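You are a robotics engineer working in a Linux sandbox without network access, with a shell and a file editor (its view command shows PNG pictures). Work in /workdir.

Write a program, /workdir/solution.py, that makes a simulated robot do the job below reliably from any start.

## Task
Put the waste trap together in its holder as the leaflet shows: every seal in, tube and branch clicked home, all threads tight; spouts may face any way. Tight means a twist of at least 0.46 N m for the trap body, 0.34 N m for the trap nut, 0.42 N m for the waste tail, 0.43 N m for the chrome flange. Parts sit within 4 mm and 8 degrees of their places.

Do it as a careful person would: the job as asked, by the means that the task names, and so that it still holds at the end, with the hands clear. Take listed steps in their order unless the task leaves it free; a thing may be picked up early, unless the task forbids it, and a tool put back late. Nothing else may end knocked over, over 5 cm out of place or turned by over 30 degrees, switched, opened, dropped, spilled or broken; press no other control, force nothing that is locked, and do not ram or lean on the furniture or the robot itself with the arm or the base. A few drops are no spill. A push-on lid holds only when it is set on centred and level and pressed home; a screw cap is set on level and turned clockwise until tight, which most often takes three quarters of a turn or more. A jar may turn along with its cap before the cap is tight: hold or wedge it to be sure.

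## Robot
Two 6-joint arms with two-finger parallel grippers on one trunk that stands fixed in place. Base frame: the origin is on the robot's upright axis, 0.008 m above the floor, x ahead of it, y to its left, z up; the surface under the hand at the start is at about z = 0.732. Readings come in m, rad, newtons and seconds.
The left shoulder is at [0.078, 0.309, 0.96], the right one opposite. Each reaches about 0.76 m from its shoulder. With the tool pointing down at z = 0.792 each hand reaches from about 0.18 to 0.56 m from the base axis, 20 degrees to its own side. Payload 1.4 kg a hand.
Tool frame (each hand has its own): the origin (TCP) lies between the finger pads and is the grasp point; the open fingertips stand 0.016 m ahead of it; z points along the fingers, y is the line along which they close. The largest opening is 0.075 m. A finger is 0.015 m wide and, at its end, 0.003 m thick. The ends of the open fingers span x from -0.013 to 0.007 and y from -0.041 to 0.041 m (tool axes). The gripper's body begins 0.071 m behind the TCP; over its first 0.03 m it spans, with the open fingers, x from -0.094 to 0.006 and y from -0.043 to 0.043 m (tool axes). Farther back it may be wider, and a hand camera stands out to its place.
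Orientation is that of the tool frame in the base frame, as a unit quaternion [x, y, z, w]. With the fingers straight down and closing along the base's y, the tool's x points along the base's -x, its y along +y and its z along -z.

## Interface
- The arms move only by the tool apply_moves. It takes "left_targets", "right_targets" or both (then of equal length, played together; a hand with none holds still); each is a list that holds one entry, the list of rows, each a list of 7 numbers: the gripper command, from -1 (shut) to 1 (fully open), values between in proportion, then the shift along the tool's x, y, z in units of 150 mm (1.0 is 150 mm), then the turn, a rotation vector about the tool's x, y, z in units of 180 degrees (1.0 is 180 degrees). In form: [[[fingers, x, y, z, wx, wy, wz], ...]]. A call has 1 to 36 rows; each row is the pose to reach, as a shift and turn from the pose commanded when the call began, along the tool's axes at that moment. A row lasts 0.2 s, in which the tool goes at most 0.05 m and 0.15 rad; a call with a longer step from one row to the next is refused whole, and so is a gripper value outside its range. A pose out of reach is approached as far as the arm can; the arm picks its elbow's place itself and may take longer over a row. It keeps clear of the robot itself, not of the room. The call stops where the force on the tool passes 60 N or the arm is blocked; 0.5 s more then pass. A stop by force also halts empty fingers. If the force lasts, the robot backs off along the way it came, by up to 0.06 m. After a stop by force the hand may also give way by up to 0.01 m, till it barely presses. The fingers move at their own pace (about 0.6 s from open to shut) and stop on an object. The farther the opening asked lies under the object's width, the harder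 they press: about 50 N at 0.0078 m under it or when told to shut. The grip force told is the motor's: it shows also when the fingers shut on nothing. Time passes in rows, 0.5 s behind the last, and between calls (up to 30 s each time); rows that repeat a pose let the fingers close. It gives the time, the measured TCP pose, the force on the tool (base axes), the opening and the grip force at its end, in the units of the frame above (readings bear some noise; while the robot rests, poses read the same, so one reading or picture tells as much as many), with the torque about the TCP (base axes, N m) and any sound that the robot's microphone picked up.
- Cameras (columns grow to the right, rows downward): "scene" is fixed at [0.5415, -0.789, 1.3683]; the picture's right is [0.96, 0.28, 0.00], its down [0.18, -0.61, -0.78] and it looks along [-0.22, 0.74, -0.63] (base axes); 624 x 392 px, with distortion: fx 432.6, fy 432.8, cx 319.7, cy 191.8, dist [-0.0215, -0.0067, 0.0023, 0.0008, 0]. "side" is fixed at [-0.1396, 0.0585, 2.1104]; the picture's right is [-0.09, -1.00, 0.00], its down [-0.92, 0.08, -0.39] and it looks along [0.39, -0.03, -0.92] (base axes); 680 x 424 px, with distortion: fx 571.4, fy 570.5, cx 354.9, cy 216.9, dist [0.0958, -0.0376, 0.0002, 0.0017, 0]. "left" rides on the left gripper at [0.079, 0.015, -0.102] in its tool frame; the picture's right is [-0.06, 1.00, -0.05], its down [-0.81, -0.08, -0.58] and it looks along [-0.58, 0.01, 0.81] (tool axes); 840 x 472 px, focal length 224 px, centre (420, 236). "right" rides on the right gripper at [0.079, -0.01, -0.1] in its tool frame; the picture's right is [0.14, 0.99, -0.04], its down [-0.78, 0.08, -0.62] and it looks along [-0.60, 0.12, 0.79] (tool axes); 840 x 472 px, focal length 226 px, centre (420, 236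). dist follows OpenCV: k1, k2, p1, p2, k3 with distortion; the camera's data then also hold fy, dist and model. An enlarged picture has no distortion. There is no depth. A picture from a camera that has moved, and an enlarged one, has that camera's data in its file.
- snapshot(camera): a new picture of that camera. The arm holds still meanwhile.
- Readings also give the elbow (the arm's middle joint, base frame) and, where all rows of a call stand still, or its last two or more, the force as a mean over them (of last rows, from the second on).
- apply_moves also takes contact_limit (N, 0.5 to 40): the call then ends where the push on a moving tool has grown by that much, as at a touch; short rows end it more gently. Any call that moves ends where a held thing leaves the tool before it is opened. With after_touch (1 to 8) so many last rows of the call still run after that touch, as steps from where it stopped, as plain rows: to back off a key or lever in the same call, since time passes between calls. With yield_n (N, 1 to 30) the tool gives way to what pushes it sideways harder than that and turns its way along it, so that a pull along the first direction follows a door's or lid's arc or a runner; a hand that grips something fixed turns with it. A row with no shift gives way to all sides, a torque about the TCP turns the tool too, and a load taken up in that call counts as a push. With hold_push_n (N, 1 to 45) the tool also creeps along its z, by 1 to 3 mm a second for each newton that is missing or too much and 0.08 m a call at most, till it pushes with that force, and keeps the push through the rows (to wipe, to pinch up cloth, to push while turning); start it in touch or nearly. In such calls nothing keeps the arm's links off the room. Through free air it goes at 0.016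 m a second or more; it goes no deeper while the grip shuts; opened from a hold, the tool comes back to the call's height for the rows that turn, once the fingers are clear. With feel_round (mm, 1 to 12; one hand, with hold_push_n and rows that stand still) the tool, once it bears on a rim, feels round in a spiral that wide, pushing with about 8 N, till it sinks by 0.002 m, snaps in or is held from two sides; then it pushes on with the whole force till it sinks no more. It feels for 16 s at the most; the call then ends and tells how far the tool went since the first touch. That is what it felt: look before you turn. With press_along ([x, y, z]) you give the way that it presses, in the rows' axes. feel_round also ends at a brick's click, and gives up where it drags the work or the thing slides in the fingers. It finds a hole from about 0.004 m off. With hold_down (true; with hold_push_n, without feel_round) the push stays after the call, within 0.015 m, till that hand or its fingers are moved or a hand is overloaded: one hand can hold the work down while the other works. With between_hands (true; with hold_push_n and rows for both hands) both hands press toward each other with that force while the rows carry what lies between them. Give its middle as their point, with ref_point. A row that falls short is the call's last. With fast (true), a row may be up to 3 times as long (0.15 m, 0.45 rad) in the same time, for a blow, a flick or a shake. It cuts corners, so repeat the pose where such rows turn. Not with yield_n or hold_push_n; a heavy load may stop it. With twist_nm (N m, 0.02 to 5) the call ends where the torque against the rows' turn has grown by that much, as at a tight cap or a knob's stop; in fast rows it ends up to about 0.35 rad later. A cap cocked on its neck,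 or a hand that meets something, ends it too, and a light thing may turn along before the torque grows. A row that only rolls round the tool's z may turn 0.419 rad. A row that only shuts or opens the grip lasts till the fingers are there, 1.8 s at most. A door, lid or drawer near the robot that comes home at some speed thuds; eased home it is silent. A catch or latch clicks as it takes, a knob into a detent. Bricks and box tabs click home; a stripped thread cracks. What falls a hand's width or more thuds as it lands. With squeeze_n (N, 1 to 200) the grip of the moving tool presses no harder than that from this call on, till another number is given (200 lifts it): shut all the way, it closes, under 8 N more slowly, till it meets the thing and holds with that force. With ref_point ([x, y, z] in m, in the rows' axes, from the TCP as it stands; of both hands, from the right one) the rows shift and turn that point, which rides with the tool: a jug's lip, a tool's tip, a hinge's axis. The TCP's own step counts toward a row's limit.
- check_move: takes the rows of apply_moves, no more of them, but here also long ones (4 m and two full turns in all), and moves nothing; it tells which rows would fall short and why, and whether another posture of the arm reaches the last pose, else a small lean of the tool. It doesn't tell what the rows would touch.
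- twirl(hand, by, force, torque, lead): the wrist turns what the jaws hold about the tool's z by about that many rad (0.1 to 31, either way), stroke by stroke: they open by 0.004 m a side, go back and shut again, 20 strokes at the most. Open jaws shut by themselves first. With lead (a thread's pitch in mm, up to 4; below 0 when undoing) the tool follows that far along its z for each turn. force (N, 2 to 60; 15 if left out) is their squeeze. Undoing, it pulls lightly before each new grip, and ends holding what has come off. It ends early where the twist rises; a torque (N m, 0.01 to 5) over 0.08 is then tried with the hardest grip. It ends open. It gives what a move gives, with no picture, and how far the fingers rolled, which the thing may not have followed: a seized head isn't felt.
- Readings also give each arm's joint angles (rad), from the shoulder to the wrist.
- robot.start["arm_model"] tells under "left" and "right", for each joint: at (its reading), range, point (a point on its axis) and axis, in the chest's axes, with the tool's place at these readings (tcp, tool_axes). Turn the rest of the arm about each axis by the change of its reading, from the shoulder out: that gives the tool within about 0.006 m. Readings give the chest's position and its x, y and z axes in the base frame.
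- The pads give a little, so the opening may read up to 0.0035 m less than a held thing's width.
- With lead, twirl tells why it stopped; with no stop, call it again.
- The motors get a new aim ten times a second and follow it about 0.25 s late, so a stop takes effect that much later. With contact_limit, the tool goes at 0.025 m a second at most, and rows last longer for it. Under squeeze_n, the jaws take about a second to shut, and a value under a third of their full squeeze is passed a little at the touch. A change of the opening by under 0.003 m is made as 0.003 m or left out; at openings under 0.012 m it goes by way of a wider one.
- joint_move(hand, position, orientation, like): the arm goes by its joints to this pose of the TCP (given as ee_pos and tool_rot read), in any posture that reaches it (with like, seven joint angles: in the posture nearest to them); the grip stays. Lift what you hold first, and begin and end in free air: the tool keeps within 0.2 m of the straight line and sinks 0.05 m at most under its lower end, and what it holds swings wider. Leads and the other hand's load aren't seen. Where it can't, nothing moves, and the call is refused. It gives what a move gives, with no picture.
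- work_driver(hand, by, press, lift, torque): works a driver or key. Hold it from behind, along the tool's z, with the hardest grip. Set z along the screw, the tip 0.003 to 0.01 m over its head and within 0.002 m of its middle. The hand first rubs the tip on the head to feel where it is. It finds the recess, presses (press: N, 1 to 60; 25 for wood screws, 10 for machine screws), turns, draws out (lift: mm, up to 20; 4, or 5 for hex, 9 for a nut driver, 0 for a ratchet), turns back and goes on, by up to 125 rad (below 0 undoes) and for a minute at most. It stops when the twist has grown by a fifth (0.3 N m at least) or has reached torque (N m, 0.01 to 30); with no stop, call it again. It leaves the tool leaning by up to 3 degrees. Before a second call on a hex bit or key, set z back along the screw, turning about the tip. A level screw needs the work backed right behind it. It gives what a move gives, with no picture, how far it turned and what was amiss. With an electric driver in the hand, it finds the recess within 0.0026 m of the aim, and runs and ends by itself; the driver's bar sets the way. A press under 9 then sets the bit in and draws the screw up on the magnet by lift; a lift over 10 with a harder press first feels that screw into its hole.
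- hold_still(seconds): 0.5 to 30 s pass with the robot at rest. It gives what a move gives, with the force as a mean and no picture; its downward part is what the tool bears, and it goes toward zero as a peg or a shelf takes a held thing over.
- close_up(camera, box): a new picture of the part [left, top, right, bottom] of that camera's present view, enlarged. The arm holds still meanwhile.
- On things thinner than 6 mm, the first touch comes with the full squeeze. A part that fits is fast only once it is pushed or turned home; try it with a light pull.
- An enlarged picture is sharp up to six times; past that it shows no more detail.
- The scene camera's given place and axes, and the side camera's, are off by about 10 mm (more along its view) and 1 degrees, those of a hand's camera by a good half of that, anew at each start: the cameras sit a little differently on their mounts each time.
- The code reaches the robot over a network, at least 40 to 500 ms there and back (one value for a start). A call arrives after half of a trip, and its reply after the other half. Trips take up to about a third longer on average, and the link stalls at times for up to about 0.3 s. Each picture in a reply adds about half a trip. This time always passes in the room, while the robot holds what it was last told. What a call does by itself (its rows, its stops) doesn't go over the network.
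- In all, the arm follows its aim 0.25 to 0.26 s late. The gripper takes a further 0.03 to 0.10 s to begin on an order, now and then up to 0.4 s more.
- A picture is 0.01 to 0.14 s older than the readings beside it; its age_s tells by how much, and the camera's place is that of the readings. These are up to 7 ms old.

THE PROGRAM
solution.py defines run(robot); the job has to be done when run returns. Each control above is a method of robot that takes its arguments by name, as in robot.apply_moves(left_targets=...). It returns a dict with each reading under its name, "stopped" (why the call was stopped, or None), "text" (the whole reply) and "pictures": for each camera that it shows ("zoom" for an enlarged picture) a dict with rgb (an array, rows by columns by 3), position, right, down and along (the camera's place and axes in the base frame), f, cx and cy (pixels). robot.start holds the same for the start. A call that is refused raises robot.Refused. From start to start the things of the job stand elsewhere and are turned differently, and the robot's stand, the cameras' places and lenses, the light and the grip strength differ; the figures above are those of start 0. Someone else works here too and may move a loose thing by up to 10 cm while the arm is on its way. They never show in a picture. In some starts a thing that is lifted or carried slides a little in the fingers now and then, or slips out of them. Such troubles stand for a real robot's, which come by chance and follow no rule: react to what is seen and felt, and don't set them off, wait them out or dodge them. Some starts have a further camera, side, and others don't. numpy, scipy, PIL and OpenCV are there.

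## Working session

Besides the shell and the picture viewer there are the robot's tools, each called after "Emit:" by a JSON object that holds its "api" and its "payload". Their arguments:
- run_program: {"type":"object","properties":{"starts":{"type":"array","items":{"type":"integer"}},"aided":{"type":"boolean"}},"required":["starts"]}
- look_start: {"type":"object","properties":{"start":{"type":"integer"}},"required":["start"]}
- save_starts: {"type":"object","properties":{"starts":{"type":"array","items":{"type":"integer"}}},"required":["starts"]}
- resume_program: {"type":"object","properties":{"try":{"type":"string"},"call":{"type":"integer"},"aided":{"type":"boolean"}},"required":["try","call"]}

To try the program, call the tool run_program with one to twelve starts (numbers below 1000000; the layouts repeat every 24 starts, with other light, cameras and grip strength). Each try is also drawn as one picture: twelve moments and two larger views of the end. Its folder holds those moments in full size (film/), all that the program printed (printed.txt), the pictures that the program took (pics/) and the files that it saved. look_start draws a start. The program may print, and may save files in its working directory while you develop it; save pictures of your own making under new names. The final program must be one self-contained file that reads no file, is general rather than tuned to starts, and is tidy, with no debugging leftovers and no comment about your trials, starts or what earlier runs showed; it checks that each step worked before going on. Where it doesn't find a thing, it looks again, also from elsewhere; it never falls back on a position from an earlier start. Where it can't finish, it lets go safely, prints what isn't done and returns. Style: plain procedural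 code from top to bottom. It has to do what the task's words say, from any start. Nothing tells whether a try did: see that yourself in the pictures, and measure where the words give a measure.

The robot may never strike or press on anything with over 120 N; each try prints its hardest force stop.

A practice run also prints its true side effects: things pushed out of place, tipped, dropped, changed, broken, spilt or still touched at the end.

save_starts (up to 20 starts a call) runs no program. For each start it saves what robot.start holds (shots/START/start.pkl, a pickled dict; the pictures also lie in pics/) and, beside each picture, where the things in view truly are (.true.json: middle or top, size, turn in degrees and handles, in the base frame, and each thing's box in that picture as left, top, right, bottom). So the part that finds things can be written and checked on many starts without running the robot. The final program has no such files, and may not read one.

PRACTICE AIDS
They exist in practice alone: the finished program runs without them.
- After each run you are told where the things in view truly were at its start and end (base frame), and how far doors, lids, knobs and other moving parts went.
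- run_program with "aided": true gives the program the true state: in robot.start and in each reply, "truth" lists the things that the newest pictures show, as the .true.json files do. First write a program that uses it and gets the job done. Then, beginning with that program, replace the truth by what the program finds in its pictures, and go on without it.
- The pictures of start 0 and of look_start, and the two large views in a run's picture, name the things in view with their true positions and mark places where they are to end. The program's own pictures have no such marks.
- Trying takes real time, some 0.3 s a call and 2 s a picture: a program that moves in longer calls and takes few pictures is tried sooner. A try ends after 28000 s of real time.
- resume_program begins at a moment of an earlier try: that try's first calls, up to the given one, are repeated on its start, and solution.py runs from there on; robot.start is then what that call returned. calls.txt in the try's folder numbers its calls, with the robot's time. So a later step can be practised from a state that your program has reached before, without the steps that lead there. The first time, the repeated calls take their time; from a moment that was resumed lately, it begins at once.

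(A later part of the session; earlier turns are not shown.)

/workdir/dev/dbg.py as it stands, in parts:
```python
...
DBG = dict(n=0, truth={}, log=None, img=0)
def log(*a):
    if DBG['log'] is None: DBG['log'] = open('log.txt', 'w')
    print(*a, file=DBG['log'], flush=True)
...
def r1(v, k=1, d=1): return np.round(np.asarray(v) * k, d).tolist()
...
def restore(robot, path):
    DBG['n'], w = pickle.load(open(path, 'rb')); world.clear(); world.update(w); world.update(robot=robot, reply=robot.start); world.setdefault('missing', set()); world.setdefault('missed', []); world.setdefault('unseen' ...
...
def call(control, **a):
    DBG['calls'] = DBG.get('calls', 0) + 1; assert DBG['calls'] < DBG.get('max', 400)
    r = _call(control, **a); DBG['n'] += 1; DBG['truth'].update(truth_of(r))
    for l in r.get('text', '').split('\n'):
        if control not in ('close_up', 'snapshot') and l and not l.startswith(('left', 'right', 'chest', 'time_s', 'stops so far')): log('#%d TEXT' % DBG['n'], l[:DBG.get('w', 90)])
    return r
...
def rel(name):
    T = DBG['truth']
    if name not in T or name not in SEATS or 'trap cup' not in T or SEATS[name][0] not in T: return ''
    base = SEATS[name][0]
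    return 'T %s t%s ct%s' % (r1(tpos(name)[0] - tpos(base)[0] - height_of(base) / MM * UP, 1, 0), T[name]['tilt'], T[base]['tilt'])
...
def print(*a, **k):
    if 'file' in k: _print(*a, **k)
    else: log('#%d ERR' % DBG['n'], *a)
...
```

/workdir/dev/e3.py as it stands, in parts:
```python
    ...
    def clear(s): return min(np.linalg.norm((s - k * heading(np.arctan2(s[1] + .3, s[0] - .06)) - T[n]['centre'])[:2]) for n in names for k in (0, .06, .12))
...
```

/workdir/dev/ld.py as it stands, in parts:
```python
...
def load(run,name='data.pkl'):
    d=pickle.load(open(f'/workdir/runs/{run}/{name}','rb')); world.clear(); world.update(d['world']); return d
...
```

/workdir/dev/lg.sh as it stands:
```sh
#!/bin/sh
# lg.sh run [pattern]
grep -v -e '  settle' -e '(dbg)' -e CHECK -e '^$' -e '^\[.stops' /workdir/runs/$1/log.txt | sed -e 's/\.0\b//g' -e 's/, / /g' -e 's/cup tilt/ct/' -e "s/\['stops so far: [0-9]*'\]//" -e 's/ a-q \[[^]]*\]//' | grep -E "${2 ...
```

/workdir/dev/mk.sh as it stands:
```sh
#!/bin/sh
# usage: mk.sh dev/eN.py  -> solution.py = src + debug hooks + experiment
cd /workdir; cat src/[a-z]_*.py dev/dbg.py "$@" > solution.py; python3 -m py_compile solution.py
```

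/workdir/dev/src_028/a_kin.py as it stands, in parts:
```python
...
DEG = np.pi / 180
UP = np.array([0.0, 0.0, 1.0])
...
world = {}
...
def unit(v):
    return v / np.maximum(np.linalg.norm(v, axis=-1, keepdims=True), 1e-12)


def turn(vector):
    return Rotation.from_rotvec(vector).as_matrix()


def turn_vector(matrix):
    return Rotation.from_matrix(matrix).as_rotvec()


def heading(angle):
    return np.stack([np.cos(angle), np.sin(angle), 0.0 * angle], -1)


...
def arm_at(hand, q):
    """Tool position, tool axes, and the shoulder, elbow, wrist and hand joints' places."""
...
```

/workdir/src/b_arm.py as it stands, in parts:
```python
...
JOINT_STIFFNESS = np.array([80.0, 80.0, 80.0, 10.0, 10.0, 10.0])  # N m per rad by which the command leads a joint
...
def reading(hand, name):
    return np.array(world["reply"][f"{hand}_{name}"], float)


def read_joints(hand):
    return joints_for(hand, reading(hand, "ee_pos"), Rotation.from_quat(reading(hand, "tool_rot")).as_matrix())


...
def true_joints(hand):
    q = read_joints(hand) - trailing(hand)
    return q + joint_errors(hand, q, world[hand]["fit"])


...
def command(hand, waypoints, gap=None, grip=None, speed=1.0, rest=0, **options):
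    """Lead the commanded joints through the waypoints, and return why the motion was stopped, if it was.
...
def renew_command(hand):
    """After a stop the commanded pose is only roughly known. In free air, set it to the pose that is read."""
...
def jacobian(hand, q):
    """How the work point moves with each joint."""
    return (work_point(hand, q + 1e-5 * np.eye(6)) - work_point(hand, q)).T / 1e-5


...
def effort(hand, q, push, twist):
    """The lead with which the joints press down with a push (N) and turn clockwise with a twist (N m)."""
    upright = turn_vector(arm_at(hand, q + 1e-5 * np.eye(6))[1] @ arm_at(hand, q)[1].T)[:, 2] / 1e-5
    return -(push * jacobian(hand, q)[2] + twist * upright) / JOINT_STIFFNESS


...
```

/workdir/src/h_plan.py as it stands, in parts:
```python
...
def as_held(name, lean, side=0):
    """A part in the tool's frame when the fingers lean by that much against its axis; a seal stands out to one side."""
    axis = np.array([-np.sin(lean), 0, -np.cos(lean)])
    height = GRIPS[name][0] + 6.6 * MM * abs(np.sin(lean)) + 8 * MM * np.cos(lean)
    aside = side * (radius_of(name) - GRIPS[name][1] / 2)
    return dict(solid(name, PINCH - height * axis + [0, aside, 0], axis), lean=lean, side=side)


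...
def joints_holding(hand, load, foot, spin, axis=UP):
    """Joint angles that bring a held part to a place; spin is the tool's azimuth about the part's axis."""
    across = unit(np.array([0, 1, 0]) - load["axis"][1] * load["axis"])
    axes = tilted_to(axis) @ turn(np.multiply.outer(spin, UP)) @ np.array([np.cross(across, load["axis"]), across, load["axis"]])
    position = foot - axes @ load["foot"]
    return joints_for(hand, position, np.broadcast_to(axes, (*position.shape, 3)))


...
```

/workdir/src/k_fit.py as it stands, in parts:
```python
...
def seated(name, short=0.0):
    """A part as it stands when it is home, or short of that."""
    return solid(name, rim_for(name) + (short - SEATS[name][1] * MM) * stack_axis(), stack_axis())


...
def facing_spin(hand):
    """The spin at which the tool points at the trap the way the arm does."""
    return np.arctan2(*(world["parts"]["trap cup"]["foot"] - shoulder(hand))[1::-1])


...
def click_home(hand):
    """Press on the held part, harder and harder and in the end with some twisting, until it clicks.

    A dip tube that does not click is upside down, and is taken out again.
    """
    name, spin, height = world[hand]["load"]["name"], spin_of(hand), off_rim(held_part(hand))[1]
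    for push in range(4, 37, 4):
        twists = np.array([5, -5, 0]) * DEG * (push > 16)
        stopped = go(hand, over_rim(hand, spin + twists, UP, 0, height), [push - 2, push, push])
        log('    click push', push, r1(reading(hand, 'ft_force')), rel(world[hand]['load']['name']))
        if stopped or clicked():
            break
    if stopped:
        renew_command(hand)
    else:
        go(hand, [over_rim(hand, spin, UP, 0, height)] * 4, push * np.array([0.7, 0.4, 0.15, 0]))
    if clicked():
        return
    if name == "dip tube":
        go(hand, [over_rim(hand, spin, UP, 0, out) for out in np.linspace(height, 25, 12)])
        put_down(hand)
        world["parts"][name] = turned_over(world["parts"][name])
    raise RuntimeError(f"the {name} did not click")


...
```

Emit:
{"api": "run_program", "payload": {"starts": [0,1,2,3,5,12,14,17], "aided": true}}

```text
start 0: the program ran to its end; ended at 407 s after 217 calls; force stops 0; side effects: none; picture: runs/033_start0/film.png
truly, at the start (base frame, m): black cup seal middle [0.354, 0.116, 0.753], turned -95.0 degrees; red pipe seal middle [0.469, 0.196, 0.753], turned -106.0 degrees; yellow slip ring middle [0.292, -0.231, 0.753], turned -83.0 degrees; blue washer middle [0.368, -0.338, 0.753], turned 91.0 degrees; overflow collar middle [0.471, -0.38, 0.753], turned -71.0 degrees; orange sink seal middle [0.379, 0.215, 0.754], turned -108.0 degrees; basin stopper middle [0.462, 0.126, 0.757], turned 157.0 degrees; trap body middle [0.453, -0.124, 0.775], turned -47.0 degrees; dip tube middle [0.563, 0.231, 0.759], turned -1.0 degrees; trap nut middle [0.309, -0.168, 0.755], turned -14.0 degrees; hose branch middle [0.526, 0.086, 0.771], turned -9.0 degrees; waste tail middle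 [0.463, 0.345, 0.764], turned -130.0 degrees; chrome flange middle [0.352, -0.079, 0.757], turned 10.0 degrees; trap cup middle [0.459, -0.029, 0.769], turned -101.0 degrees; green work board middle [0.417, -0.021, 0.745], turned -101.0 degrees; numbered head middle [0.643, 0.528, 0.841], turned -101.0 degrees
truly, at the end (base frame, m): black cup seal middle [0.459, -0.029, 0.781], turned -135.0 degrees; red pipe seal middle [0.469, 0.196, 0.753], turned -106.0 degrees; yellow slip ring middle [0.292, -0.231, 0.753], turned -83.0 degrees; blue washer middle [0.368, -0.338, 0.753], turned 91.0 degrees; overflow collar middle [0.471, -0.38, 0.753], turned -71.0 degrees; orange sink seal middle [0.379, 0.215, 0.754], turned -108.0 degrees; basin stopper middle [0.462, 0.126, 0.757], turned 157.0 degrees; trap body middle [0.45, -0.023, 0.815], turned 143.0 degrees; dip tube middle [0.307, 0.0, 0.759], turned -142.0 degrees; trap nut middle [0.309, -0.168, 0.755], turned -14.0 degrees; hose branch middle [0.526, 0.086, 0.771], turned -9.0 degrees; waste tail middle [0.463, 0.345, 0.764], turned -130.0 degrees; chrome flange middle [0.352, -0.079, 0.757], turned 10.0 degrees

start 1: the program ran to its end; ended at 877 s after 594 calls; force stops 0; side effects: none; picture: runs/033_start1/film.png
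truly, at the start (base frame, m): black cup seal middle [0.468, 0.067, 0.757], turned -88.0 degrees; red pipe seal middle [0.575, 0.152, 0.757], turned -90.0 degrees; yellow slip ring middle [0.414, -0.285, 0.757], turned 69.0 degrees; blue washer middle [0.5, -0.389, 0.757], turned 98.0 degrees; overflow collar middle [0.577, -0.43, 0.757], turned -177.0 degrees; orange sink seal middle [0.478, 0.164, 0.758], turned -114.0 degrees; basin stopper middle [0.664, 0.26, 0.761], turned -2.0 degrees; trap body middle [0.398, 0.0, 0.779], turned 30.0 degrees; dip tube middle [0.725, 0.091, 0.763], turned -132.0 degrees; trap nut middle [0.577, -0.224, 0.759], turned -39.0 degrees; hose branch middle [0.406, -0.149, 0.775], turned -70.0 degrees; waste tail middle [0.546, 0.283, 0.768], turned -39.0 degrees; chrome flange middle [0.342, -0.351, 0.761], turned -30.0 degrees; green work board middle [0.535, -0.071, 0.749], turned -98.0 degrees; trap cup middle [0.577, -0.078, 0.773], turned -98.0 degrees
truly, at the end (base frame, m): black cup seal middle [0.576, -0.078, 0.785], turned -146.0 degrees; red pipe seal middle [0.576, -0.077, 0.855], turned -128.0 degrees; yellow slip ring middle [0.577, -0.077, 0.859], turned 37.0 degrees; blue washer middle [0.5, -0.389, 0.757], turned 98.0 degrees; overflow collar middle [0.577, -0.43, 0.757], turned -177.0 degrees; orange sink seal middle [0.478, 0.164, 0.758], turned -114.0 degrees; basin stopper middle [0.665, 0.26, 0.761], turned -2.0 degrees; trap body middle [0.565, -0.077, 0.819], turned 179.0 degrees; dip tube middle [0.576, -0.077, 0.86], turned 179.0 degrees; trap nut middle [0.576, -0.077, 0.853], turned 162.0 degrees; hose branch middle [0.576, -0.089, 0.908], turned -94.0 degrees; waste tail middle [0.546, 0.283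, 0.768], turned -39.0 degrees; chrome flange middle [0.342, -0.351, 0.761], turned -30.0 degrees

start 2: the program ran to its end; ended at 704 s after 639 calls; force stops 0; side effects: none; picture: runs/033_start2/film.png
truly, at the start (base frame, m): black cup seal middle [0.288, 0.15, 0.752], turned -68.0 degrees; red pipe seal middle [0.369, -0.192, 0.754], turned -83.0 degrees; yellow slip ring middle [0.361, 0.271, 0.752], turned 104.0 degrees; blue washer middle [0.485, -0.26, 0.752], turned 115.0 degrees; overflow collar middle [0.554, 0.019, 0.752], turned 3.0 degrees; orange sink seal middle [0.271, 0.249, 0.753], turned -65.0 degrees; basin stopper middle [0.346, 0.323, 0.756], turned 172.0 degrees; trap body middle [0.444, -0.068, 0.775], turned 38.0 degrees; dip tube middle [0.421, 0.227, 0.758], turned -69.0 degrees; trap nut middle [0.486, -0.149, 0.754], turned 29.0 degrees; hose branch middle [0.483, 0.36, 0.77], turned -131.0 degrees; waste tail middle [0.36, 0.169, 0.763], turned -79.0 degrees; chrome flange middle [0.284, 0.056, 0.756], turned 3.0 degrees; trap cup middle [0.447, 0.058, 0.768], turned -77.0 degrees; green work board middle [0.405, 0.049, 0.745], turned -77.0 degrees; leaflet middle [0.696, 0.074, 0.864], turned -78.0 degrees
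truly, at the end (base frame, m): black cup seal middle [0.451, 0.057, 0.79], turned -28.0 degrees; red pipe seal middle [0.37, -0.193, 0.753], turned -83.0 degrees; yellow slip ring middle [0.362, 0.27, 0.752], turned 104.0 degrees; blue washer middle [0.486, -0.261, 0.752], turned 115.0 degrees; overflow collar middle [0.554, 0.019, 0.752], turned 3.0 degrees; orange sink seal middle [0.272, 0.248, 0.753], turned -65.0 degrees; basin stopper middle [0.346, 0.323, 0.756], turned 172.0 degrees; trap body middle [0.325, -0.072, 0.775], turned -25.0 degrees; dip tube middle [0.421, 0.227, 0.758], turned 95.0 degrees; trap nut middle [0.486, -0.149, 0.754], turned 29.0 degrees; hose branch middle [0.483, 0.359, 0.77], turned -131.0 degrees; waste tail middle [0.36, 0.168, 0.763], turned -79.0 degrees; chrome flange middle [0.284, 0.056, 0.756], turned 3.0 degrees; numbered head middle [0.393, 0.642, 0.841], turned -77.0 degrees; tamper guard middle [0.393, 0.642, 0.839], turned -77.0 degrees; scrap tray middle [0.464, 0.528, 0.742], turned -88.0 degrees

start 3: the program ran to its end; ended at 656 s after 367 calls; force stops 0; side effects: st tube on the floor; picture: runs/033_start3/film.png
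truly, at the start (base frame, m): black cup seal middle [0.462, 0.212, 0.77], turned -91.0 degrees; red pipe seal middle [0.413, -0.141, 0.77], turned 76.0 degrees; yellow slip ring middle [0.574, 0.294, 0.77], turned 53.0 degrees; blue washer middle [0.48, 0.309, 0.77], turned -126.0 degrees; overflow collar middle [0.611, -0.23, 0.77], turned -174.0 degrees; orange sink seal middle [0.493, -0.242, 0.771], turned -115.0 degrees; basin stopper middle [0.507, 0.4, 0.774], turned 60.0 degrees; trap body middle [0.502, -0.088, 0.792], turned -98.0 degrees; dip tube middle [0.673, 0.227, 0.776], turned -116.0 degrees; trap nut middle [0.354, -0.252, 0.772], turned 63.0 degrees; hose branch middle [0.648, 0.365, 0.788], turned 107.0 degrees; waste tail middle [0.638, 0.161, 0.781], turned 11.0 degrees; chrome flange middle [0.449, 0.038, 0.774], turned -177.0 degrees; green work board middle [0.533, 0.075, 0.762], turned -99.0 degrees; trap cup middle [0.575, 0.068, 0.786], turned -99.0 degrees
truly, at the end (base frame, m): black cup seal middle [0.575, 0.068, 0.798], turned -54.0 degrees; red pipe seal middle [0.414, -0.141, 0.77], turned 76.0 degrees; yellow slip ring middle [0.574, 0.294, 0.77], turned 53.0 degrees; blue washer middle [0.48, 0.309, 0.77], turned -126.0 degrees; overflow collar middle [0.611, -0.23, 0.77], turned -174.0 degrees; orange sink seal middle [0.493, -0.242, 0.771], turned -115.0 degrees; basin stopper middle [0.507, 0.4, 0.774], turned 60.0 degrees; trap body middle [0.576, 0.079, 0.832], turned 89.0 degrees; dip tube middle [0.316, 0.146, 0.025], turned -43.0 degrees; trap nut middle [0.354, -0.252, 0.772], turned 63.0 degrees; hose branch middle [0.648, 0.365, 0.788], turned 107.0 degrees; waste tail middle [0.638, 0.16, 0.781], turned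 11.0 degrees; chrome flange middle [0.449, 0.038, 0.774], turned -177.0 degrees

start 5: the program ran to its end; ended at 1153 s after 616 calls; force stops 0; side effects: none; picture: runs/033_start5/film.png
truly, at the start (base frame, m): black cup seal middle [0.415, 0.199, 0.752], turned -81.0 degrees; red pipe seal middle [0.462, -0.151, 0.753], turned 96.0 degrees; yellow slip ring middle [0.499, 0.311, 0.752], turned 96.0 degrees; blue washer middle [0.573, -0.23, 0.752], turned 94.0 degrees; overflow collar middle [0.678, -0.193, 0.752], turned 26.0 degrees; orange sink seal middle [0.402, 0.298, 0.753], turned 104.0 degrees; basin stopper middle [0.586, 0.442, 0.756], turned -57.0 degrees; trap body middle [0.572, -0.059, 0.775], turned 152.0 degrees; dip tube middle [0.587, 0.313, 0.758], turned -162.0 degrees; trap nut middle [0.43, 0.067, 0.754], turned 21.0 degrees; hose branch middle [0.493, 0.432, 0.77], turned -127.0 degrees; waste tail middle [0.647, 0.245, 0.763], turned -48.0 degrees; chrome flange middle [0.435, -0.22, 0.756], turned 139.0 degrees; green work board middle [0.521, 0.086, 0.745], turned -83.0 degrees; trap cup middle [0.563, 0.091, 0.768], turned -83.0 degrees
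truly, at the end (base frame, m): black cup seal middle [0.563, 0.091, 0.78], turned -37.0 degrees; red pipe seal middle [0.537, 0.228, 0.763], turned -57.0 degrees; yellow slip ring middle [0.5, 0.311, 0.752], turned 96.0 degrees; blue washer middle [0.573, -0.23, 0.752], turned 94.0 degrees; overflow collar middle [0.678, -0.193, 0.752], turned 26.0 degrees; orange sink seal middle [0.402, 0.298, 0.753], turned 104.0 degrees; basin stopper middle [0.586, 0.442, 0.756], turned -57.0 degrees; trap body middle [0.573, 0.086, 0.815], turned -28.0 degrees; dip tube middle [0.563, 0.091, 0.856], turned -98.0 degrees; trap nut middle [0.431, 0.067, 0.754], turned 21.0 degrees; hose branch middle [0.493, 0.432, 0.77], turned -127.0 degrees; waste tail middle [0.648, 0.245, 0.763], turned -48.0 degrees; chrome flange middle [0.435, -0.22, 0.756], turned 139.0 degrees; numbered head middle [0.564, 0.678, 0.841], turned -83.0 degrees; tamper guard middle [0.564, 0.678, 0.839], turned -83.0 degrees

start 12: the program ran to its end; ended at 1012 s after 606 calls; force stops 0; side effects: none; picture: runs/033_start12/film.png
truly, at the start (base frame, m): black cup seal middle [0.364, 0.243, 0.764], turned 78.0 degrees; red pipe seal middle [0.441, -0.104, 0.765], turned -56.0 degrees; yellow slip ring middle [0.44, 0.365, 0.764], turned 92.0 degrees; blue washer middle [0.553, -0.172, 0.764], turned 115.0 degrees; overflow collar middle [0.665, -0.139, 0.764], turned -71.0 degrees; orange sink seal middle [0.345, 0.343, 0.765], turned -78.0 degrees; basin stopper middle [0.571, 0.345, 0.767], turned 160.0 degrees; trap body middle [0.371, 0.113, 0.786], turned -32.0 degrees; dip tube middle [0.452, 0.515, 0.77], turned -134.0 degrees; trap nut middle [0.454, 0.016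, 0.766], turned -29.0 degrees; hose branch middle [0.29, 0.388, 0.782], turned -153.0 degrees; waste tail middle [0.255, 0.481, 0.775], turned -117.0 degrees; chrome flange middle [0.419, -0.204, 0.768], turned 46.0 degrees; numbered head middle [0.469, 0.735, 0.852], turned -78.0 degrees; tamper guard middle [0.469, 0.735, 0.851], turned -78.0 degrees; scrap tray middle [0.465, 0.629, 0.754], turned -93.0 degrees
truly, at the end (base frame, m): black cup seal middle [0.52, 0.151, 0.792], turned 109.0 degrees; red pipe seal middle [0.52, 0.151, 0.861], turned -12.0 degrees; yellow slip ring middle [0.519, 0.152, 0.866], turned 99.0 degrees; blue washer middle [0.519, 0.151, 0.928], turned 143.0 degrees; overflow collar middle [0.53, 0.151, 0.958], turned 3.0 degrees; orange sink seal middle [0.52, 0.151, 0.971], turned -101.0 degrees; basin stopper middle [0.52, 0.151, 0.989], turned 139.0 degrees; trap body middle [0.51, 0.156, 0.826], turned 153.0 degrees; dip tube middle [0.52, 0.151, 0.867], turned 39.0 degrees; trap nut middle [0.52, 0.151, 0.86], turned 163.0 degrees; hose branch middle [0.511, 0.159, 0.914], turned 136.0 degrees; waste tail middle [0.52, 0.151, 0.951], turned -62.0 degrees; chrome flange middle [0.52, 0.151, 0.968], turned -105.0 degrees; numbered head middle [0.469, 0.735, 0.852], turned -78.0 degrees; tamper guard middle [0.469, 0.735, 0.851], turned -78.0 degrees; scrap tray middle [0.465, 0.629, 0.754], turned -93.0 degrees

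start 14: the program ran to its end; ended at 932 s after 565 calls; force stops 0; side effects: none; picture: runs/033_start14/film.png
truly, at the start (base frame, m): black cup seal middle [0.408, 0.018, 0.771], turned -113.0 degrees; red pipe seal middle [0.324, -0.327, 0.771], turned -104.0 degrees; yellow slip ring middle [0.531, 0.092, 0.771], turned -90.0 degrees; blue washer middle [0.389, -0.436, 0.771], turned -85.0 degrees; overflow collar middle [0.477, -0.434, 0.771], turned -153.0 degrees; orange sink seal middle [0.436, 0.117, 0.772], turned -123.0 degrees; basin stopper middle [0.664, 0.132, 0.774], turned -99.0 degrees; trap body middle [0.458, -0.24, 0.793], turned -9.0 degrees; dip tube middle [0.486, -0.011, 0.777], turned 132.0 degrees; trap nut middle [0.301, -0.172, 0.773], turned -83.0 degrees; hose branch middle [0.584, -0.006, 0.789], turned -69.0 degrees; waste tail middle [0.445, 0.205, 0.782], turned -13.0 degrees; chrome flange middle [0.269, -0.388, 0.775], turned 154.0 degrees; green work board middle [0.466, -0.125, 0.763], turned -104.0 degrees; trap cup middle [0.507, -0.136, 0.787], turned -104.0 degrees; numbered head middle [0.722, 0.41, 0.859], turned -104.0 degrees
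truly, at the end (base frame, m): black cup seal middle [0.507, -0.135, 0.799], turned -159.0 degrees; red pipe seal middle [0.507, -0.135, 0.868], turned 18.0 degrees; yellow slip ring middle [0.507, -0.135, 0.873], turned -121.0 degrees; blue washer middle [0.507, -0.135, 0.935], turned -11.0 degrees; overflow collar middle [0.501, -0.143, 0.965], turned -123.0 degrees; orange sink seal middle [0.507, -0.135, 0.978], turned -176.0 degrees; basin stopper middle [0.507, -0.135, 0.995], turned -163.0 degrees; trap body middle [0.496, -0.132, 0.833], turned 165.0 degrees; dip tube middle [0.507, -0.135, 0.874], turned -126.0 degrees; trap nut middle [0.507, -0.135, 0.867], turned 71.0 degrees; hose branch middle [0.509, -0.147, 0.921], turned -80.0 degrees; waste tail middle [0.507, -0.135, 0.958], turned 122.0 degrees; chrome flange middle [0.507, -0.135, 0.975], turned 60.0 degrees

start 17: the program ran to its end; ended at 984 s after 459 calls; force stops 0; side effects: none; picture: runs/033_start17/film.png
truly, at the start (base frame, m): black cup seal middle [0.427, 0.115, 0.757], turned -83.0 degrees; red pipe seal middle [0.547, 0.188, 0.757], turned 79.0 degrees; yellow slip ring middle [0.341, -0.227, 0.757], turned -82.0 degrees; blue washer middle [0.41, -0.339, 0.757], turned 76.0 degrees; overflow collar middle [0.484, -0.344, 0.757], turned 33.0 degrees; orange sink seal middle [0.452, 0.213, 0.758], turned -104.0 degrees; basin stopper middle [0.648, 0.076, 0.761], turned -136.0 degrees; trap body middle [0.448, -0.239, 0.779], turned -77.0 degrees; dip tube middle [0.517, 0.104, 0.763], turned 108.0 degrees; trap nut middle [0.364, -0.136, 0.759], turned 15.0 degrees; hose branch middle [0.386, -0.018, 0.775], turned 112.0 degrees; waste tail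 middle [0.671, 0.287, 0.768], turned -89.0 degrees; chrome flange middle [0.257, -0.336, 0.761], turned 41.0 degrees; trap cup middle [0.523, -0.038, 0.773], turned -104.0 degrees; green work board middle [0.481, -0.027, 0.749], turned -104.0 degrees
truly, at the end (base frame, m): black cup seal middle [0.522, -0.038, 0.785], turned -136.0 degrees; red pipe seal middle [0.547, 0.187, 0.757], turned 79.0 degrees; yellow slip ring middle [0.341, -0.227, 0.757], turned -82.0 degrees; blue washer middle [0.41, -0.339, 0.757], turned 76.0 degrees; overflow collar middle [0.484, -0.344, 0.757], turned 33.0 degrees; orange sink seal middle [0.452, 0.212, 0.758], turned -104.0 degrees; basin stopper middle [0.648, 0.076, 0.761], turned -136.0 degrees; trap body middle [0.514, -0.031, 0.819], turned 140.0 degrees; dip tube middle [0.514, -0.2, 0.782], turned -63.0 degrees; trap nut middle [0.364, -0.136, 0.759], turned 15.0 degrees; hose branch middle [0.385, -0.018, 0.775], turned 112.0 degrees; waste tail middle [0.671, 0.287, 0.768], turned -89.0 degrees; chrome flange middle [0.257, -0.337, 0.761], turned 41.0 degrees
```

```bash
cd /workdir; for s in 0 3 17; do echo "== $s"; sh dev/lg.sh 033_start$s 'ERR|RESULT|PICK|CRASH|on trap|ENDS|TEST|TEXT' 120 | cut -c1-120 | head -42; done
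```

```text
== 0
#2 PICK black cup seal right lean 20 -1 t 4
#38 on trap black cup seal [0.7 -2.4] 7 0.78 T [0 -1 -2] t7 ct0
RESULT black cup seal T [0 -1 -2] t7 ct0 seat 16 t 44 19:50:28
#38 PICK trap body right lean 20 0 t 44
#95 TEXT stopped in row 25 (right hand): the torque grew by the amount asked; the commanded pose is now the measured one
RESULT trap body T [1 0 -12] t1 ct1 seat 12.5 t 176 19:56:43
#108 ENDS [0.28 0.15]
#108 PICK dip tube left lean -105 0 t 184
#117 ERR Mishap: the grasp missed the dip tube.
#117 PICK dip tube left lean -95 0 t 204
#119 ERR Mishap: the dip tube is not where it was.
#128 ENDS [0.32 0.15]
#128 PICK dip tube left lean -65 0 t 230
#137 ERR Mishap: the grasp missed the dip tube.
#137 PICK dip tube left lean -65 0 t 248
#139 ERR Mishap: the dip tube is not where it was.
#151 ENDS [0.47999998927116394 0.07999999821186066]
#151 PICK dip tube left lean -60 0 t 279
#162 ERR Mishap: the grasp missed the dip tube.
#162 PICK dip tube left lean -60 0 t 297
#172 ERR Mishap: the grasp missed the dip tube.
#172 PICK dip tube left lean -85 0 t 314
#187 PICK dip tube left lean -40 0 t 341
#189 ERR Mishap: the dip tube is not where it was.
#202 ENDS [0.03999999910593033 0.5600000023841858]
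#202 PICK dip tube left lean -40 0 t 376
#214 TEXT heard: thud
#214 TEXT stopped in row 5 (left hand): the held thing left the tool; the commanded pose is now the measured one
#215 ERR Mishap: the dip tube slipped out of the fingers.
RESULT dip tube T [-152 30 -123] t90 ct0 seat 26.5 t 402 20:03:28
#215 ERR Stopped: the dip tube could not be fitted. Not done: dip tube red pipe seal yellow slip ring trap nut hose bran
== 3
#2 PICK black cup seal left lean 30 1 t 5
TEST off-centre
#31 on trap black cup seal [2.2 -5.7] 16 0.52 T [2 0 -5] t16 ct0
RESULT black cup seal T [2 0 -5] t16 ct0 seat 16 t 36 19:50:17
#31 PICK trap body left lean 35 0 t 36
#86 TEXT stopped in row 18 (left hand): the torque grew by the amount asked; the commanded pose is now the measured one
RESULT trap body T [0 -0 -13] t0 ct0 seat 12.5 t 168 19:57:01
#101 ENDS [0.23 0.15]
#101 PICK dip tube left lean -95 0 t 172
#119 PICK dip tube left lean -45 0 t 200
#134 PICK dip tube left lean 40 0 t 223
#162 TEXT stopped in row 4 (left hand): the arm was blocked; the commanded pose is now the measured one
#172 ERR Mishap: the dip tube did not click.
#172 PICK dip tube right lean -120 0 t 272
#191 PICK dip tube right lean 54 0 t 310
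#207 PICK dip tube left lean 40 0 t 338
#239 TEXT stopped in row 4 (left hand): the arm was blocked; the commanded pose is now the measured one
#244 TEXT stopped in row 1 (left hand): the held thing left the tool; the commanded pose is now the measured one
#245 ERR Mishap: the dip tube slipped out of the fingers.
#256 ENDS [0.17 0.15]
#256 PICK dip tube right lean -120 0 t 410
#273 PICK dip tube right lean 54 0 t 441
#290 TEXT heard: thud
#290 PICK dip tube left lean 40 0 t 469
#293 ERR Mishap: the dip tube is not where it was.
#317 ERR Mishap: the dip tube is not where it was.
#349 ERR Mishap: the dip tube is not where it was.
#355 ENDS [0.15 0.15]
#355 PICK dip tube right lean 58 0 t 626
#357 ERR Mishap: the dip tube is not where it was.
#366 ENDS [0.15 0.06]
#366 ERR Mishap: the dip tube is out of reach.
#366 ERR Mishap: the dip tube is out of reach.
RESULT dip tube T [-260 78 -874] t90 ct0 seat 26.5 t 648 20:12:07
#366 ERR Stopped: the dip tube could not be fitted. Not done: dip tube red pipe seal yellow slip ring trap nut hose bran
== 17
#63 PICK black cup seal right lean 25 -1 t 166
#86 on trap black cup seal [0.5 -4.8] 8 0.71 T [-1 -1 -4] t8 ct0
RESULT black cup seal T [-1 -1 -4] t8 ct0 seat 16 t 230 19:53:43
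#86 PICK trap body right lean 25 0 t 230
#131 TEXT stopped in row 18 (right hand): the torque grew by the amount asked; the commanded pose is now the measured on
RESULT trap body T [1 -2 -13] t2 ct2 seat 12.5 t 376 20:00:36
#145 ENDS [0.15 0.21]
#145 PICK dip tube right lean -90 0 t 380
#161 PICK dip tube right lean -45 0 t 421
#178 PICK dip tube right lean 30 0 t 453
#217 ERR Mishap: the dip tube did not click.
#217 PICK dip tube right lean -115 0 t 522
#233 PICK dip tube left lean -45 0 t 554
#254 PICK dip tube right lean 30 0 t 596
#295 ERR Mishap: the dip tube did not click.
#295 PICK dip tube right lean -115 0 t 670
#312 PICK dip tube left lean -45 0 t 705
#324 ERR Mishap: the grasp missed the dip tube.
#324 PICK dip tube right lean -45 0 t 731
#341 PICK dip tube right lean 30 0 t 767
#388 ERR Mishap: the dip tube did not click.
#388 PICK dip tube right lean -115 0 t 847
#405 PICK dip tube right lean -45 0 t 882
#420 PICK dip tube right lean 30 0 t 912
#458 ERR Mishap: the dip tube did not click.
RESULT dip tube T [-9 -162 -104] t180 ct0 seat 26.5 t 980 20:22:26
#458 ERR Stopped: the dip tube could not be fitted. Not done: dip tube red pipe seal yellow slip ring trap nut hose bran
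```

```bash
cd /workdir && for s in 17 3; do echo "== $s"; sh dev/lg.sh 033_start$s 'click push|did not click' 100 | sed 's/    click push//' | awk '{printf "%s; ", $0} /did not/{print ""}' | cut -c1-620; done; for s in 1 5 12 14; do echo "== $s"; sh dev/lg.sh 033_start$s 'click push|heard|RESULT (dip|hose)' 100 | sed 's/    click push//' | awk '{printf "%s; ", $0} /RESULT/{print ""}' | cut -c1-620; done
```

```text
== 17
 4 [0.4 0.2 2.9] T [0 -1 -26] t1 ct0;  8 [0.2 -0.6 9.4] T [0 -1 -26] t1 ct0;  12 [0.2 1 12.4] T [0 -1 -26] t1 ct0;  16 [0.1 0.4 15.1] T [0 -1 -26] t1 ct0;  20 [1 0.5 17.3] T [-1 0 -26] t0 ct0;  24 [-1.2 0.5 21.3] T [-1 0 -26] t0 ct0;  28 [0.5 1.2 23.4] T [-1 0 -26] t0 ct0;  32 [2.2 2 26] T [-1 0 -26] t1 ct0;  36 [1.2 2 29.5] T [-1 -1 -26] t1 ct0; #217 ERR Mishap: the dip tube did not click.; 
 4 [-0.1 1 5.5] T [0 -1 -27] t179 ct0;  8 [-0.3 -0.8 7.6] T [0 -1 -27] t180 ct0;  12 [0.7 0.9 11.5] T [-1 -1 -27] t180 ct0;  16 [1.1 0.4 14.8] T [-1 -1 -27] t180 ct0;  20 [1.6 1.1 18.1] T [-1 -1 -27] t180 ct0;  24 [1.8 2.4 20.1] T [-1 -1 -28] t179 ct1;  28 [1.7 2.4 24.4] T [-1 -1 -28] t179 ct1;  32 [0.8 0.3 28.4] T [-1 0 -27] t180 ct0;  36 [0.4 2 28.7] T [-1 0 -27] t180 ct0; #295 ERR Mishap: the dip tube did not click.; 
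 4 [1 0.3 2.8] T [-0 1 -25] t1 ct0;  8 [1.3 1.2 6.1] T [-0 1 -26] t1 ct0;  12 [0.2 0.3 10.2] T [-0 1 -26] t1 ct0;  16 [0.3 0.6 11.9] T [-0 1 -26] t1 ct0;  20 [-1.3 0.2 16.6] T [1 0 -26] t0 ct0;  24 [0.9 2.1 20.3] T [-0 0 -26] t0 ct0;  28 [-1.6 0.3 22.8] T [-0 0 -26] t0 ct0;  32 [2.1 1.4 26.7] T [-0 0 -26] t0 ct0;  36 [0.8 1 30.6] T [-0 -1 -26] t1 ct0; #388 ERR Mishap: the dip tube did not click.; 
 4 [-0.4 0.3 7.2] T [0 0 -27] t179 ct0;  8 [1.2 0.8 7.1] T [-1 0 -27] t179 ct0;  12 [0.8 0.8 9.8] T [-1 0 -27] t179 ct0;  16 [-0.5 -1.3 11.9] T [-1 0 -27] t180 ct0;  20 [2.3 0.9 15.5] T [-1 0 -27] t180 ct0;  24 [2.2 1.3 19.5] T [-1 0 -27] t180 ct0;  28 [2 1.9 24] T [-2 -1 -27] t179 ct1;  32 [3.5 2.3 25.8] T [-2 -1 -27] t179 ct1;  36 [0.9 1.1 28.9] T [-1 1 -27] t179 ct0; #458 ERR Mishap: the dip tube did not click.; 
== 3
 4 [-1.2 0.3 3.8] T [-0 0 -26] t0 ct0;  8 [-0.6 -0.3 8.3] T [-0 0 -26] t1 ct0;  12 [-0.3 -0.8 13.3] T [-0 0 -26] t0 ct0;  16 [0.1 0.3 16.3] T [1 0 -26] t0 ct0;  20 [1 -0.5 19.3] T [0 0 -26] t0 ct0;  24 [-1.6 -0.1 21] T [0 0 -26] t0 ct0;  28 [0.9 -0.2 23.5] T [-1 0 -26] t0 ct0;  32 [-1.8 0.7 4.6] T [0 0 -26] t1 ct0; #172 ERR Mishap: the dip tube did not click.; 
 4 [-0.2 -0.4 6.7] T [0 0 -28] t179 ct1;  8 [0.8 0.4 9] T [-1 0 -27] t179 ct0;  12 [0.1 1.2 10.8] T [-1 0 -27] t180 ct0;  16 [-0.4 0.6 12.8] T [-1 0 -27] t180 ct0;  20 [0.5 0.2 18.7] T [0 0 -27] t180 ct0;  24 [0.8 -0.1 21] T [-1 0 -27] t180 ct0;  28 [1.9 -1.1 23] T [-1 1 -27] t180 ct0;  32 [-1.2 0.5 0.5] T [0 -1 -27] t179 ct1; 
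== 1
 4 [-1.6 0 4.3] T [-0 1 -27] t179 ct0;  8 [-1.8 -1.1 9.8] T [-0 1 -27] t179 ct0;  12 [-0.2 -0.7 12.7] T [-0 1 -27] t179 ct0;  16 [-0.6 -0.1 13.7] T [-0 1 -27] t179 ct0;  20 [-0.9 -1.1 18.9] T [-0 0 -27] t179 ct0;  24 [-1 0.3 21.1] T [-0 0 -27] t180 ct0;  28 [-0.6 1.4 23.3] T [-0 -1 -27] t180 ct0;  32 [-1.7 -0.5 1.2] T [1 -1 -27] t180 ct0;  4 [-0.2 0.4 3.5] T [1 0 -26] t0 ct0; #266 TEXT heard: snap;  8 [0.2 1.4 9.5] T [-0 0 -27] t0 ct0; RESULT dip tube T [-0 0 -27] t0 ct0 seat 26.5 t 420 20:06:34; 
 4 [-0.8 0.3 2.1] T [1 -1 -15] t1 ct0;  8 [0.3 0.8 9.5] T [1 -1 -15] t0 ct0;  12 [1.1 -0.7 14.9] T [0 -1 -15] t0 ct0;  16 [-0.3 0.8 17.4] T [0 -1 -15] t0 ct0;  20 [0.2 0.8 19.6] T [0 -1 -15] t0 ct0;  24 [1.3 0.7 21.1] T [0 -2 -15] t0 ct0;  28 [0.7 1.5 25.8] T [0 -1 -15] t0 ct0;  32 [-2.1 -0.2 4.9] T [1 -1 -13] t1 ct2;  4 [0.2 -0.2 4.8] T [0 -1 -15] t0 ct0;  8 [0.2 -0.1 10.1] T [0 -1 -15] t0 ct0;  12 [0.4 -0.6 14.6] T [0 -1 -15] t0 ct0;  16 [-0.4 -0.6 16.4] T [0 -1 -15] t0 ct0;  20 [-0.8 0 18.9] T [0 -1 -15] t0 ct0;  24 [0.2 0.1 23.2] T [-1 0 -15] t0 ct0;  28 [2.2 1 23.3] T [-1 -1 -15] t1 ct0;  32 [-0.7 -0.3 0.8] 
== 5
 4 [1.9 -1 3.3] T [0 -1 -26] t1 ct0;  8 [-0.1 0.3 9.8] T [0 -1 -26] t0 ct0;  12 [-1.4 0.6 12.8] T [0 -1 -26] t0 ct0;  16 [-0.1 -0.7 15.7] T [0 -1 -27] t0 ct0;  20 [0.5 0.3 20.3] T [0 -1 -27] t0 ct0; #295 TEXT heard: snap;  24 [2.4 0.1 21.9] T [-0 0 -27] t0 ct0; RESULT dip tube T [0 0 -27] t0 ct0 seat 26.5 t 439 20:08:57; 
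== 12
 4 [-0.7 0.2 4.8] T [1 0 -26] t1 ct0;  8 [0.2 0.3 8.6] T [0 -1 -26] t1 ct0;  12 [1.1 -0.2 11.7] T [0 0 -27] t1 ct0; #160 TEXT heard: snap;  16 [0.9 1.4 14.5] T [0 -1 -27] t1 ct0; RESULT dip tube T [0 0 -27] t0 ct0 seat 26.5 t 280 20:00:37; 
 4 [-2.7 1.1 3.6] T [0 -1 -15] t1 ct1;  8 [2 -1 7.9] T [-1 -1 -15] t1 ct1;  12 [0.8 0.2 12.4] T [-1 0 -15] t1 ct0;  16 [0.9 1.5 14.6] T [-1 0 -15] t1 ct0;  20 [0.3 0.9 20] T [0 -1 -15] t0 ct0;  24 [0.8 0.8 20.7] T [-1 -1 -15] t0 ct0;  28 [0.9 0.5 23.9] T [-1 -1 -15] t0 ct0;  32 [1.8 0.2 26.6] T [-1 -1 -15] t1 ct0; #359 TEXT heard: snap;  36 [-1.6 1.6 28.3] T [-0 0 -16] t1 ct0; RESULT hose branch T [-0 0 -16] t0 ct0 seat 16 t 574 20:15:43; 
== 14
 4 [-1.1 1.1 4.9] T [-0 0 -26] t1 ct0;  8 [0.2 0.3 8.2] T [-0 0 -26] t1 ct0;  12 [-1 0 12.1] T [1 0 -26] t1 ct0;  16 [0.5 -0.3 16.8] T [1 0 -27] t1 ct0;  20 [-0.4 -0.1 20.6] T [1 0 -27] t1 ct0; #128 TEXT heard: snap;  24 [-1.4 -1.5 21.8] T [-0 1 -27] t1 ct0; RESULT dip tube T [-0 1 -27] t0 ct0 seat 26.5 t 228 19:58:44; 
 4 [0.3 0.2 5.1] T [0 0 -15] t0 ct0;  8 [-0.5 -1.2 8.1] T [0 0 -15] t0 ct0; #337 TEXT heard: snap;  12 [-0.8 -0.1 13.7] T [-1 0 -16] t0 ct0; RESULT hose branch T [0 0 -16] t0 ct0 seat 16 t 531 20:13:46; 
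```

```bash
cd /workdir
cat > /tmp/t.py <<'EOF'
exec(open('/workdir/dev/ld.py').read())
for s,name,hand,lean,push,res in [(3,'dip tube','left',40,28,'ok'),(3,'dip tube','left',40,32,'BLOCK'),(17,'dip tube','right',30,36,'ok'),(1,'dip tube','right',40,28,'ok'),(1,'dip tube','right',40,32,'BLOCK'),(17,'dip tube','right',30,48,''),(17,'dip tube','right',15,48,''),(3,'dip tube','left',30,48,''),(3,'dip tube','left',25,48,'')]:
    f=sorted(glob.glob(f'/workdir/runs/033_start{s}/ck*.pkl'),key=lambda f:int(f.split('ck')[-1][:-4]))[2]
    world.clear(); world.update(pickle.load(open(f,'rb'))[1]); l=world[hand]['load']=as_held(name,lean*DEG)
    q=joints_holding(hand,l,seated(name)['foot'],facing_spin(hand)); e=effort(hand,q,push,0); p0,A0,_=arm_at(hand,q); p1,A1,_=arm_at(hand,q+e)
    print(s,lean,push,res,'q',q,'lead',e,'tcp',turn(-q[0]*UP)@(p1-p0),'%.3f'%np.linalg.norm(p1-p0),'rot %.2f'%np.linalg.norm(turn_vector(A1@A0.T)),f.split('/')[-1])
EOF
python3 /tmp/t.py; sed -n '150,164p' runs/033_start3/calls.txt | cut -c1-150; sh dev/lg.sh 033_start1 'PICK (dip|hose)|TEXT' 110
```

```text
3 40 28 ok q [-0.448  0.723  1.315  0.405 -0.001  0.001] lead [-0.     0.191  0.13   0.353  0.    -0.   ] tcp [-0.155  0.    -0.14 ] 0.209 rot 0.67 ck97.pkl
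3 40 32 BLOCK q [-0.448  0.723  1.315  0.405 -0.001  0.001] lead [-0.     0.219  0.149  0.403  0.    -0.   ] tcp [-0.18   0.    -0.151] 0.235 rot 0.77 ck97.pkl
17 30 36 ok q [ 0.501  0.699  1.312  0.607  0.    -0.001] lead [-0.     0.226  0.15   0.31  -0.    -0.   ] tcp [-0.159 -0.    -0.131] 0.206 rot 0.69 ck141.pkl
1 40 28 ok q [ 0.415  0.723  1.35   0.37   0.001 -0.001] lead [-0.     0.19   0.129  0.353 -0.    -0.   ] tcp [-0.157 -0.    -0.139] 0.210 rot 0.67 ck87.pkl
1 40 32 BLOCK q [ 0.415  0.723  1.35   0.37   0.001 -0.001] lead [-0.     0.218  0.148  0.403 -0.    -0.   ] tcp [-0.182 -0.    -0.149] 0.236 rot 0.77 ck87.pkl
17 30 48  q [ 0.501  0.699  1.312  0.607  0.    -0.001] lead [-0.     0.302  0.2    0.413 -0.    -0.   ] tcp [-0.217 -0.    -0.148] 0.262 rot 0.92 ck141.pkl
17 15 48  q [ 0.501  1.075  0.576  1.228  0.    -0.001] lead [-0.     0.302  0.162  0.105 -0.    -0.   ] tcp [-0.116 -0.    -0.163] 0.200 rot 0.57 ck141.pkl
3 30 48  q [-0.448  0.908  0.914  0.796 -0.     0.001] lead [-0.     0.328  0.203  0.413  0.    -0.   ] tcp [-0.215  0.    -0.174] 0.277 rot 0.94 ck97.pkl
3 25 48  q [-0.448  1.077  0.572  1.057 -0.     0.001] lead [-0.     0.328  0.188  0.312  0.    -0.   ] tcp [-0.179  0.    -0.179] 0.253 rot 0.83 ck97.pkl
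150 244.7 s apply_moves
151 244.8 s close_up
152 246.0 s apply_moves
153 247.0 s apply_moves
154 248.0 s apply_moves
155 249.2 s apply_moves
156 250.3 s apply_moves
157 251.5 s apply_moves
158 252.7 s apply_moves
159 254.1 s apply_moves
160 255.4 s apply_moves
161 256.9 s apply_moves
162 258.9 s apply_moves
163 259.6 s joint_move
164 262.6 s apply_moves
#78 TEXT stopped in row 16 (right hand): the torque grew by the amount asked; the commanded pose is now the me
#92 PICK dip tube left lean 135 0 t 170
#102 PICK dip tube left lean 135 0 t 184
#112 PICK dip tube left lean 135 0 t 197
#123 PICK dip tube left lean 140 0 t 211
#145 PICK dip tube right lean -55 0 t 238
#162 PICK dip tube right lean 40 0 t 271
#190 TEXT stopped in row 4 (right hand): the arm was blocked; the commanded pose is now the measured one
#201 PICK dip tube right lean -120 0 t 324
#218 PICK dip tube right lean -45 0 t 352
#237 PICK dip tube right lean 40 0 t 382
#266 TEXT heard: snap
#437 TEXT stopped in row 22 (right hand): the torque grew by the amount asked; the commanded pose is now the m
#446 PICK hose branch right lean 40 0 t 686
#481 TEXT stopped in row 4 (right hand): the arm was blocked; the commanded pose is now the measured one
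#483 PICK hose branch right lean 45 0 t 731
#496 TEXT stopped in row 4 (right hand): the arm was blocked; the commanded pose is now the measured one
#498 PICK hose branch right lean 40 0 t 750
#511 TEXT stopped in row 4 (right hand): the arm was blocked; the commanded pose is now the measured one
#513 PICK hose branch right lean 45 0 t 770
#526 TEXT stopped in row 4 (right hand): the arm was blocked; the commanded pose is now the measured one
#528 PICK hose branch right lean 45 0 t 790
#542 TEXT stopped in row 4 (right hand): the arm was blocked; the commanded pose is now the measured one
#544 PICK hose branch right lean 45 0 t 811
#558 TEXT stopped in row 4 (right hand): the arm was blocked; the commanded pose is now the measured one
#560 PICK hose branch right lean 45 0 t 831
#574 TEXT stopped in row 4 (right hand): the arm was blocked; the commanded pose is now the measured one
#576 PICK hose branch right lean 45 0 t 852
#591 TEXT stopped in row 4 (right hand): the arm was blocked; the commanded pose is now the measured one
```

```bash
cd /workdir && sh dev/lg.sh 033_start17 'started|press aim|push 4 ' 110 | head -12; sed -n '192,199p;270,277p' runs/033_start17/calls.txt | tr '\n' ';'; echo; sh dev/lg.sh 033_start3 'started|push 4 ' 110; sed -n '226,233p' runs/033_start3/calls.txt | tr '\n' ';'
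```

```text
    press aim -2.9 at -3 aside 1.9 push 0 [1.2 0.5 2.2] T [-1 0 -3] t1 ct0
    press aim -7 at -3.3 aside 2 push 0 [0.4 -0.6 0.5] T [-0 0 -3] t1 ct0
    press aim -7 at -5.4 aside 1.4 push 1 [0 -0.3 0.5] T [-1 0 -5] t1 ct0
#107 started? 0 [0.8 -5.6] askew 1 T [-1 0 -5] t1 ct0 T [0 0 -9] t1 ct0
#194 started? 0 [1.6 -6.7] askew 1 T [0 -1 -6] t1 ct0 T [1 1 -13] t0 ct0
    press aim -13.7 at -10.6 aside 1.4 push 0 [-1.8 -1 -1.3] T [0 -1 -10] t1 ct0
    press aim -17.6 at -17.6 aside 0.3 push 0.8 [-0.7 0.4 -0.1] T [-1 -1 -18] t1 ct0
    press aim -24.6 at -25.6 aside 0.3 push 0.8 [-2.5 -1.6 0.5] T [0 -1 -26] t1 ct0
    click push 4 [0.4 0.2 2.9] T [0 -1 -26] t1 ct0
#271 started? 0 [1.9 -5.9] askew 1 T [0 -1 -7] t179 ct0 T [-0 -0 -12] t0 ct0
    press aim -12.9 at -9.1 aside 2 push 0 [1.2 0.9 0.1] T [0 -1 -9] t179 ct0
    press aim -16.1 at -15.6 aside 1.4 push 1 [0.2 0.5 -0.4] T [-1 -1 -15] t180 ct0
192 477.5 s apply_moves;193 480.6 s apply_moves;194 481.1 s close_up;195 482.8 s apply_moves;196 484.1 s apply_moves;197 485.5 s apply_moves;198 487.1 s apply_moves;199 488.8 s apply_moves;270 628.1 s apply_moves;271 628.6 s close_up;272 630.3 s apply_moves;273 631.7 s apply_moves;274 633.1 s apply_moves;275 634.5 s apply_moves;276 636.1 s apply_moves;277 637.7 s apply_moves;
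#51 started? 0 [0.4 -5.9] askew 0 T [0 0 -6] t0 ct0 T [1 0 -10] t0 ct0
#151 started? 0 [0.8 -6.7] askew 1 T [0 0 -6] t1 ct0 T [-0 -0 -13] t0 ct0
    click push 4 [-1.2 0.3 3.8] T [-0 0 -26] t0 ct0
#228 started? 0 [1.2 -6.8] askew 0 T [-1 0 -6] t179 ct0 T [1 -0 -13] t0 ct0
    click push 4 [-0.2 -0.4 6.7] T [0 0 -28] t179 ct1
226 363.9 s apply_moves;227 366.5 s apply_moves;228 366.5 s close_up;229 367.6 s apply_moves;230 368.6 s apply_moves;231 369.6 s apply_moves;232 370.9 s apply_moves;233 372.1 s apply_moves;
```

```bash
cd /workdir && cat > dev/e14.py <<'EOF'
def run(robot):
    import traceback
    try:
        restore(robot, '/workdir/runs/033_start17/ck141.pkl'); DBG.update(max=120, verbose=0, w=300); hand, name = 'right', 'dip tube'
        world['heard'] = ''; del world['parts'][name]; world[hand].update(load=as_held(name, 30 * DEG), gap=0); renew_command(hand); renew_command('left')
        q0 = true_joints(hand); out = heading(q0[0]); F = turn(-q0[0] * UP)
        def show(tag, aim=None):
            q = read_joints(hand); aim = world[hand]['aim'] if aim is None else aim
            log(tag, 'F', r1(F @ reading(hand, 'ft_force')), 'Ty', r1(F @ reading(hand, 'ft_torque'), 1, 2)[1], 'lead', r1((aim - q)[1:4], 1, 3), 'moved', r1((q - r0)[1:4], 1, 3), 'tcp %.3f' % np.linalg.norm(arm_at(hand, aim)[0] - arm_at(hand, q)[0]), rel(name))
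        r0 = read_joints(hand)
        for ahead in (0, 0.12, 0.2):
            for push in (12, 24, 32, 38, 42, 46, 50, 54, 58, 62):
                aim = r0 + push * (jacobian(hand, q0).T @ (ahead * out - UP)) / JOINT_STIFFNESS
                stop = command(hand, [aim], rest=1); show('ff %.2f %d' % (ahead, push), aim)
                if stop: break
            if stop: renew_command(hand)
            command(hand, [r0])
        for pre, back in ((0, 0.0), (0, 0.8), (28, 0.8)):
            command(hand, [r0 + pre * (jacobian(hand, q0).T @ -UP) / JOINT_STIFFNESS])
            for k in range(2):
                frame = arm_at(hand, world[hand]['aim'])[1]
                call('apply_moves', right_targets=[[[-1, 0, 0, 0, 0, 0, 0]] * 20], hold_push_n=45, press_along=(unit(-UP - back * out) @ frame).tolist(), hold_down=True)
                show('hold pre %d back %.1f' % (pre, back))
            renew_command(hand); command(hand, [r0]); show('rest')
    except Exception: log('CRASH', traceback.format_exc())
EOF
sh dev/mk.sh dev/e14.py
```

```text
(no output)
```

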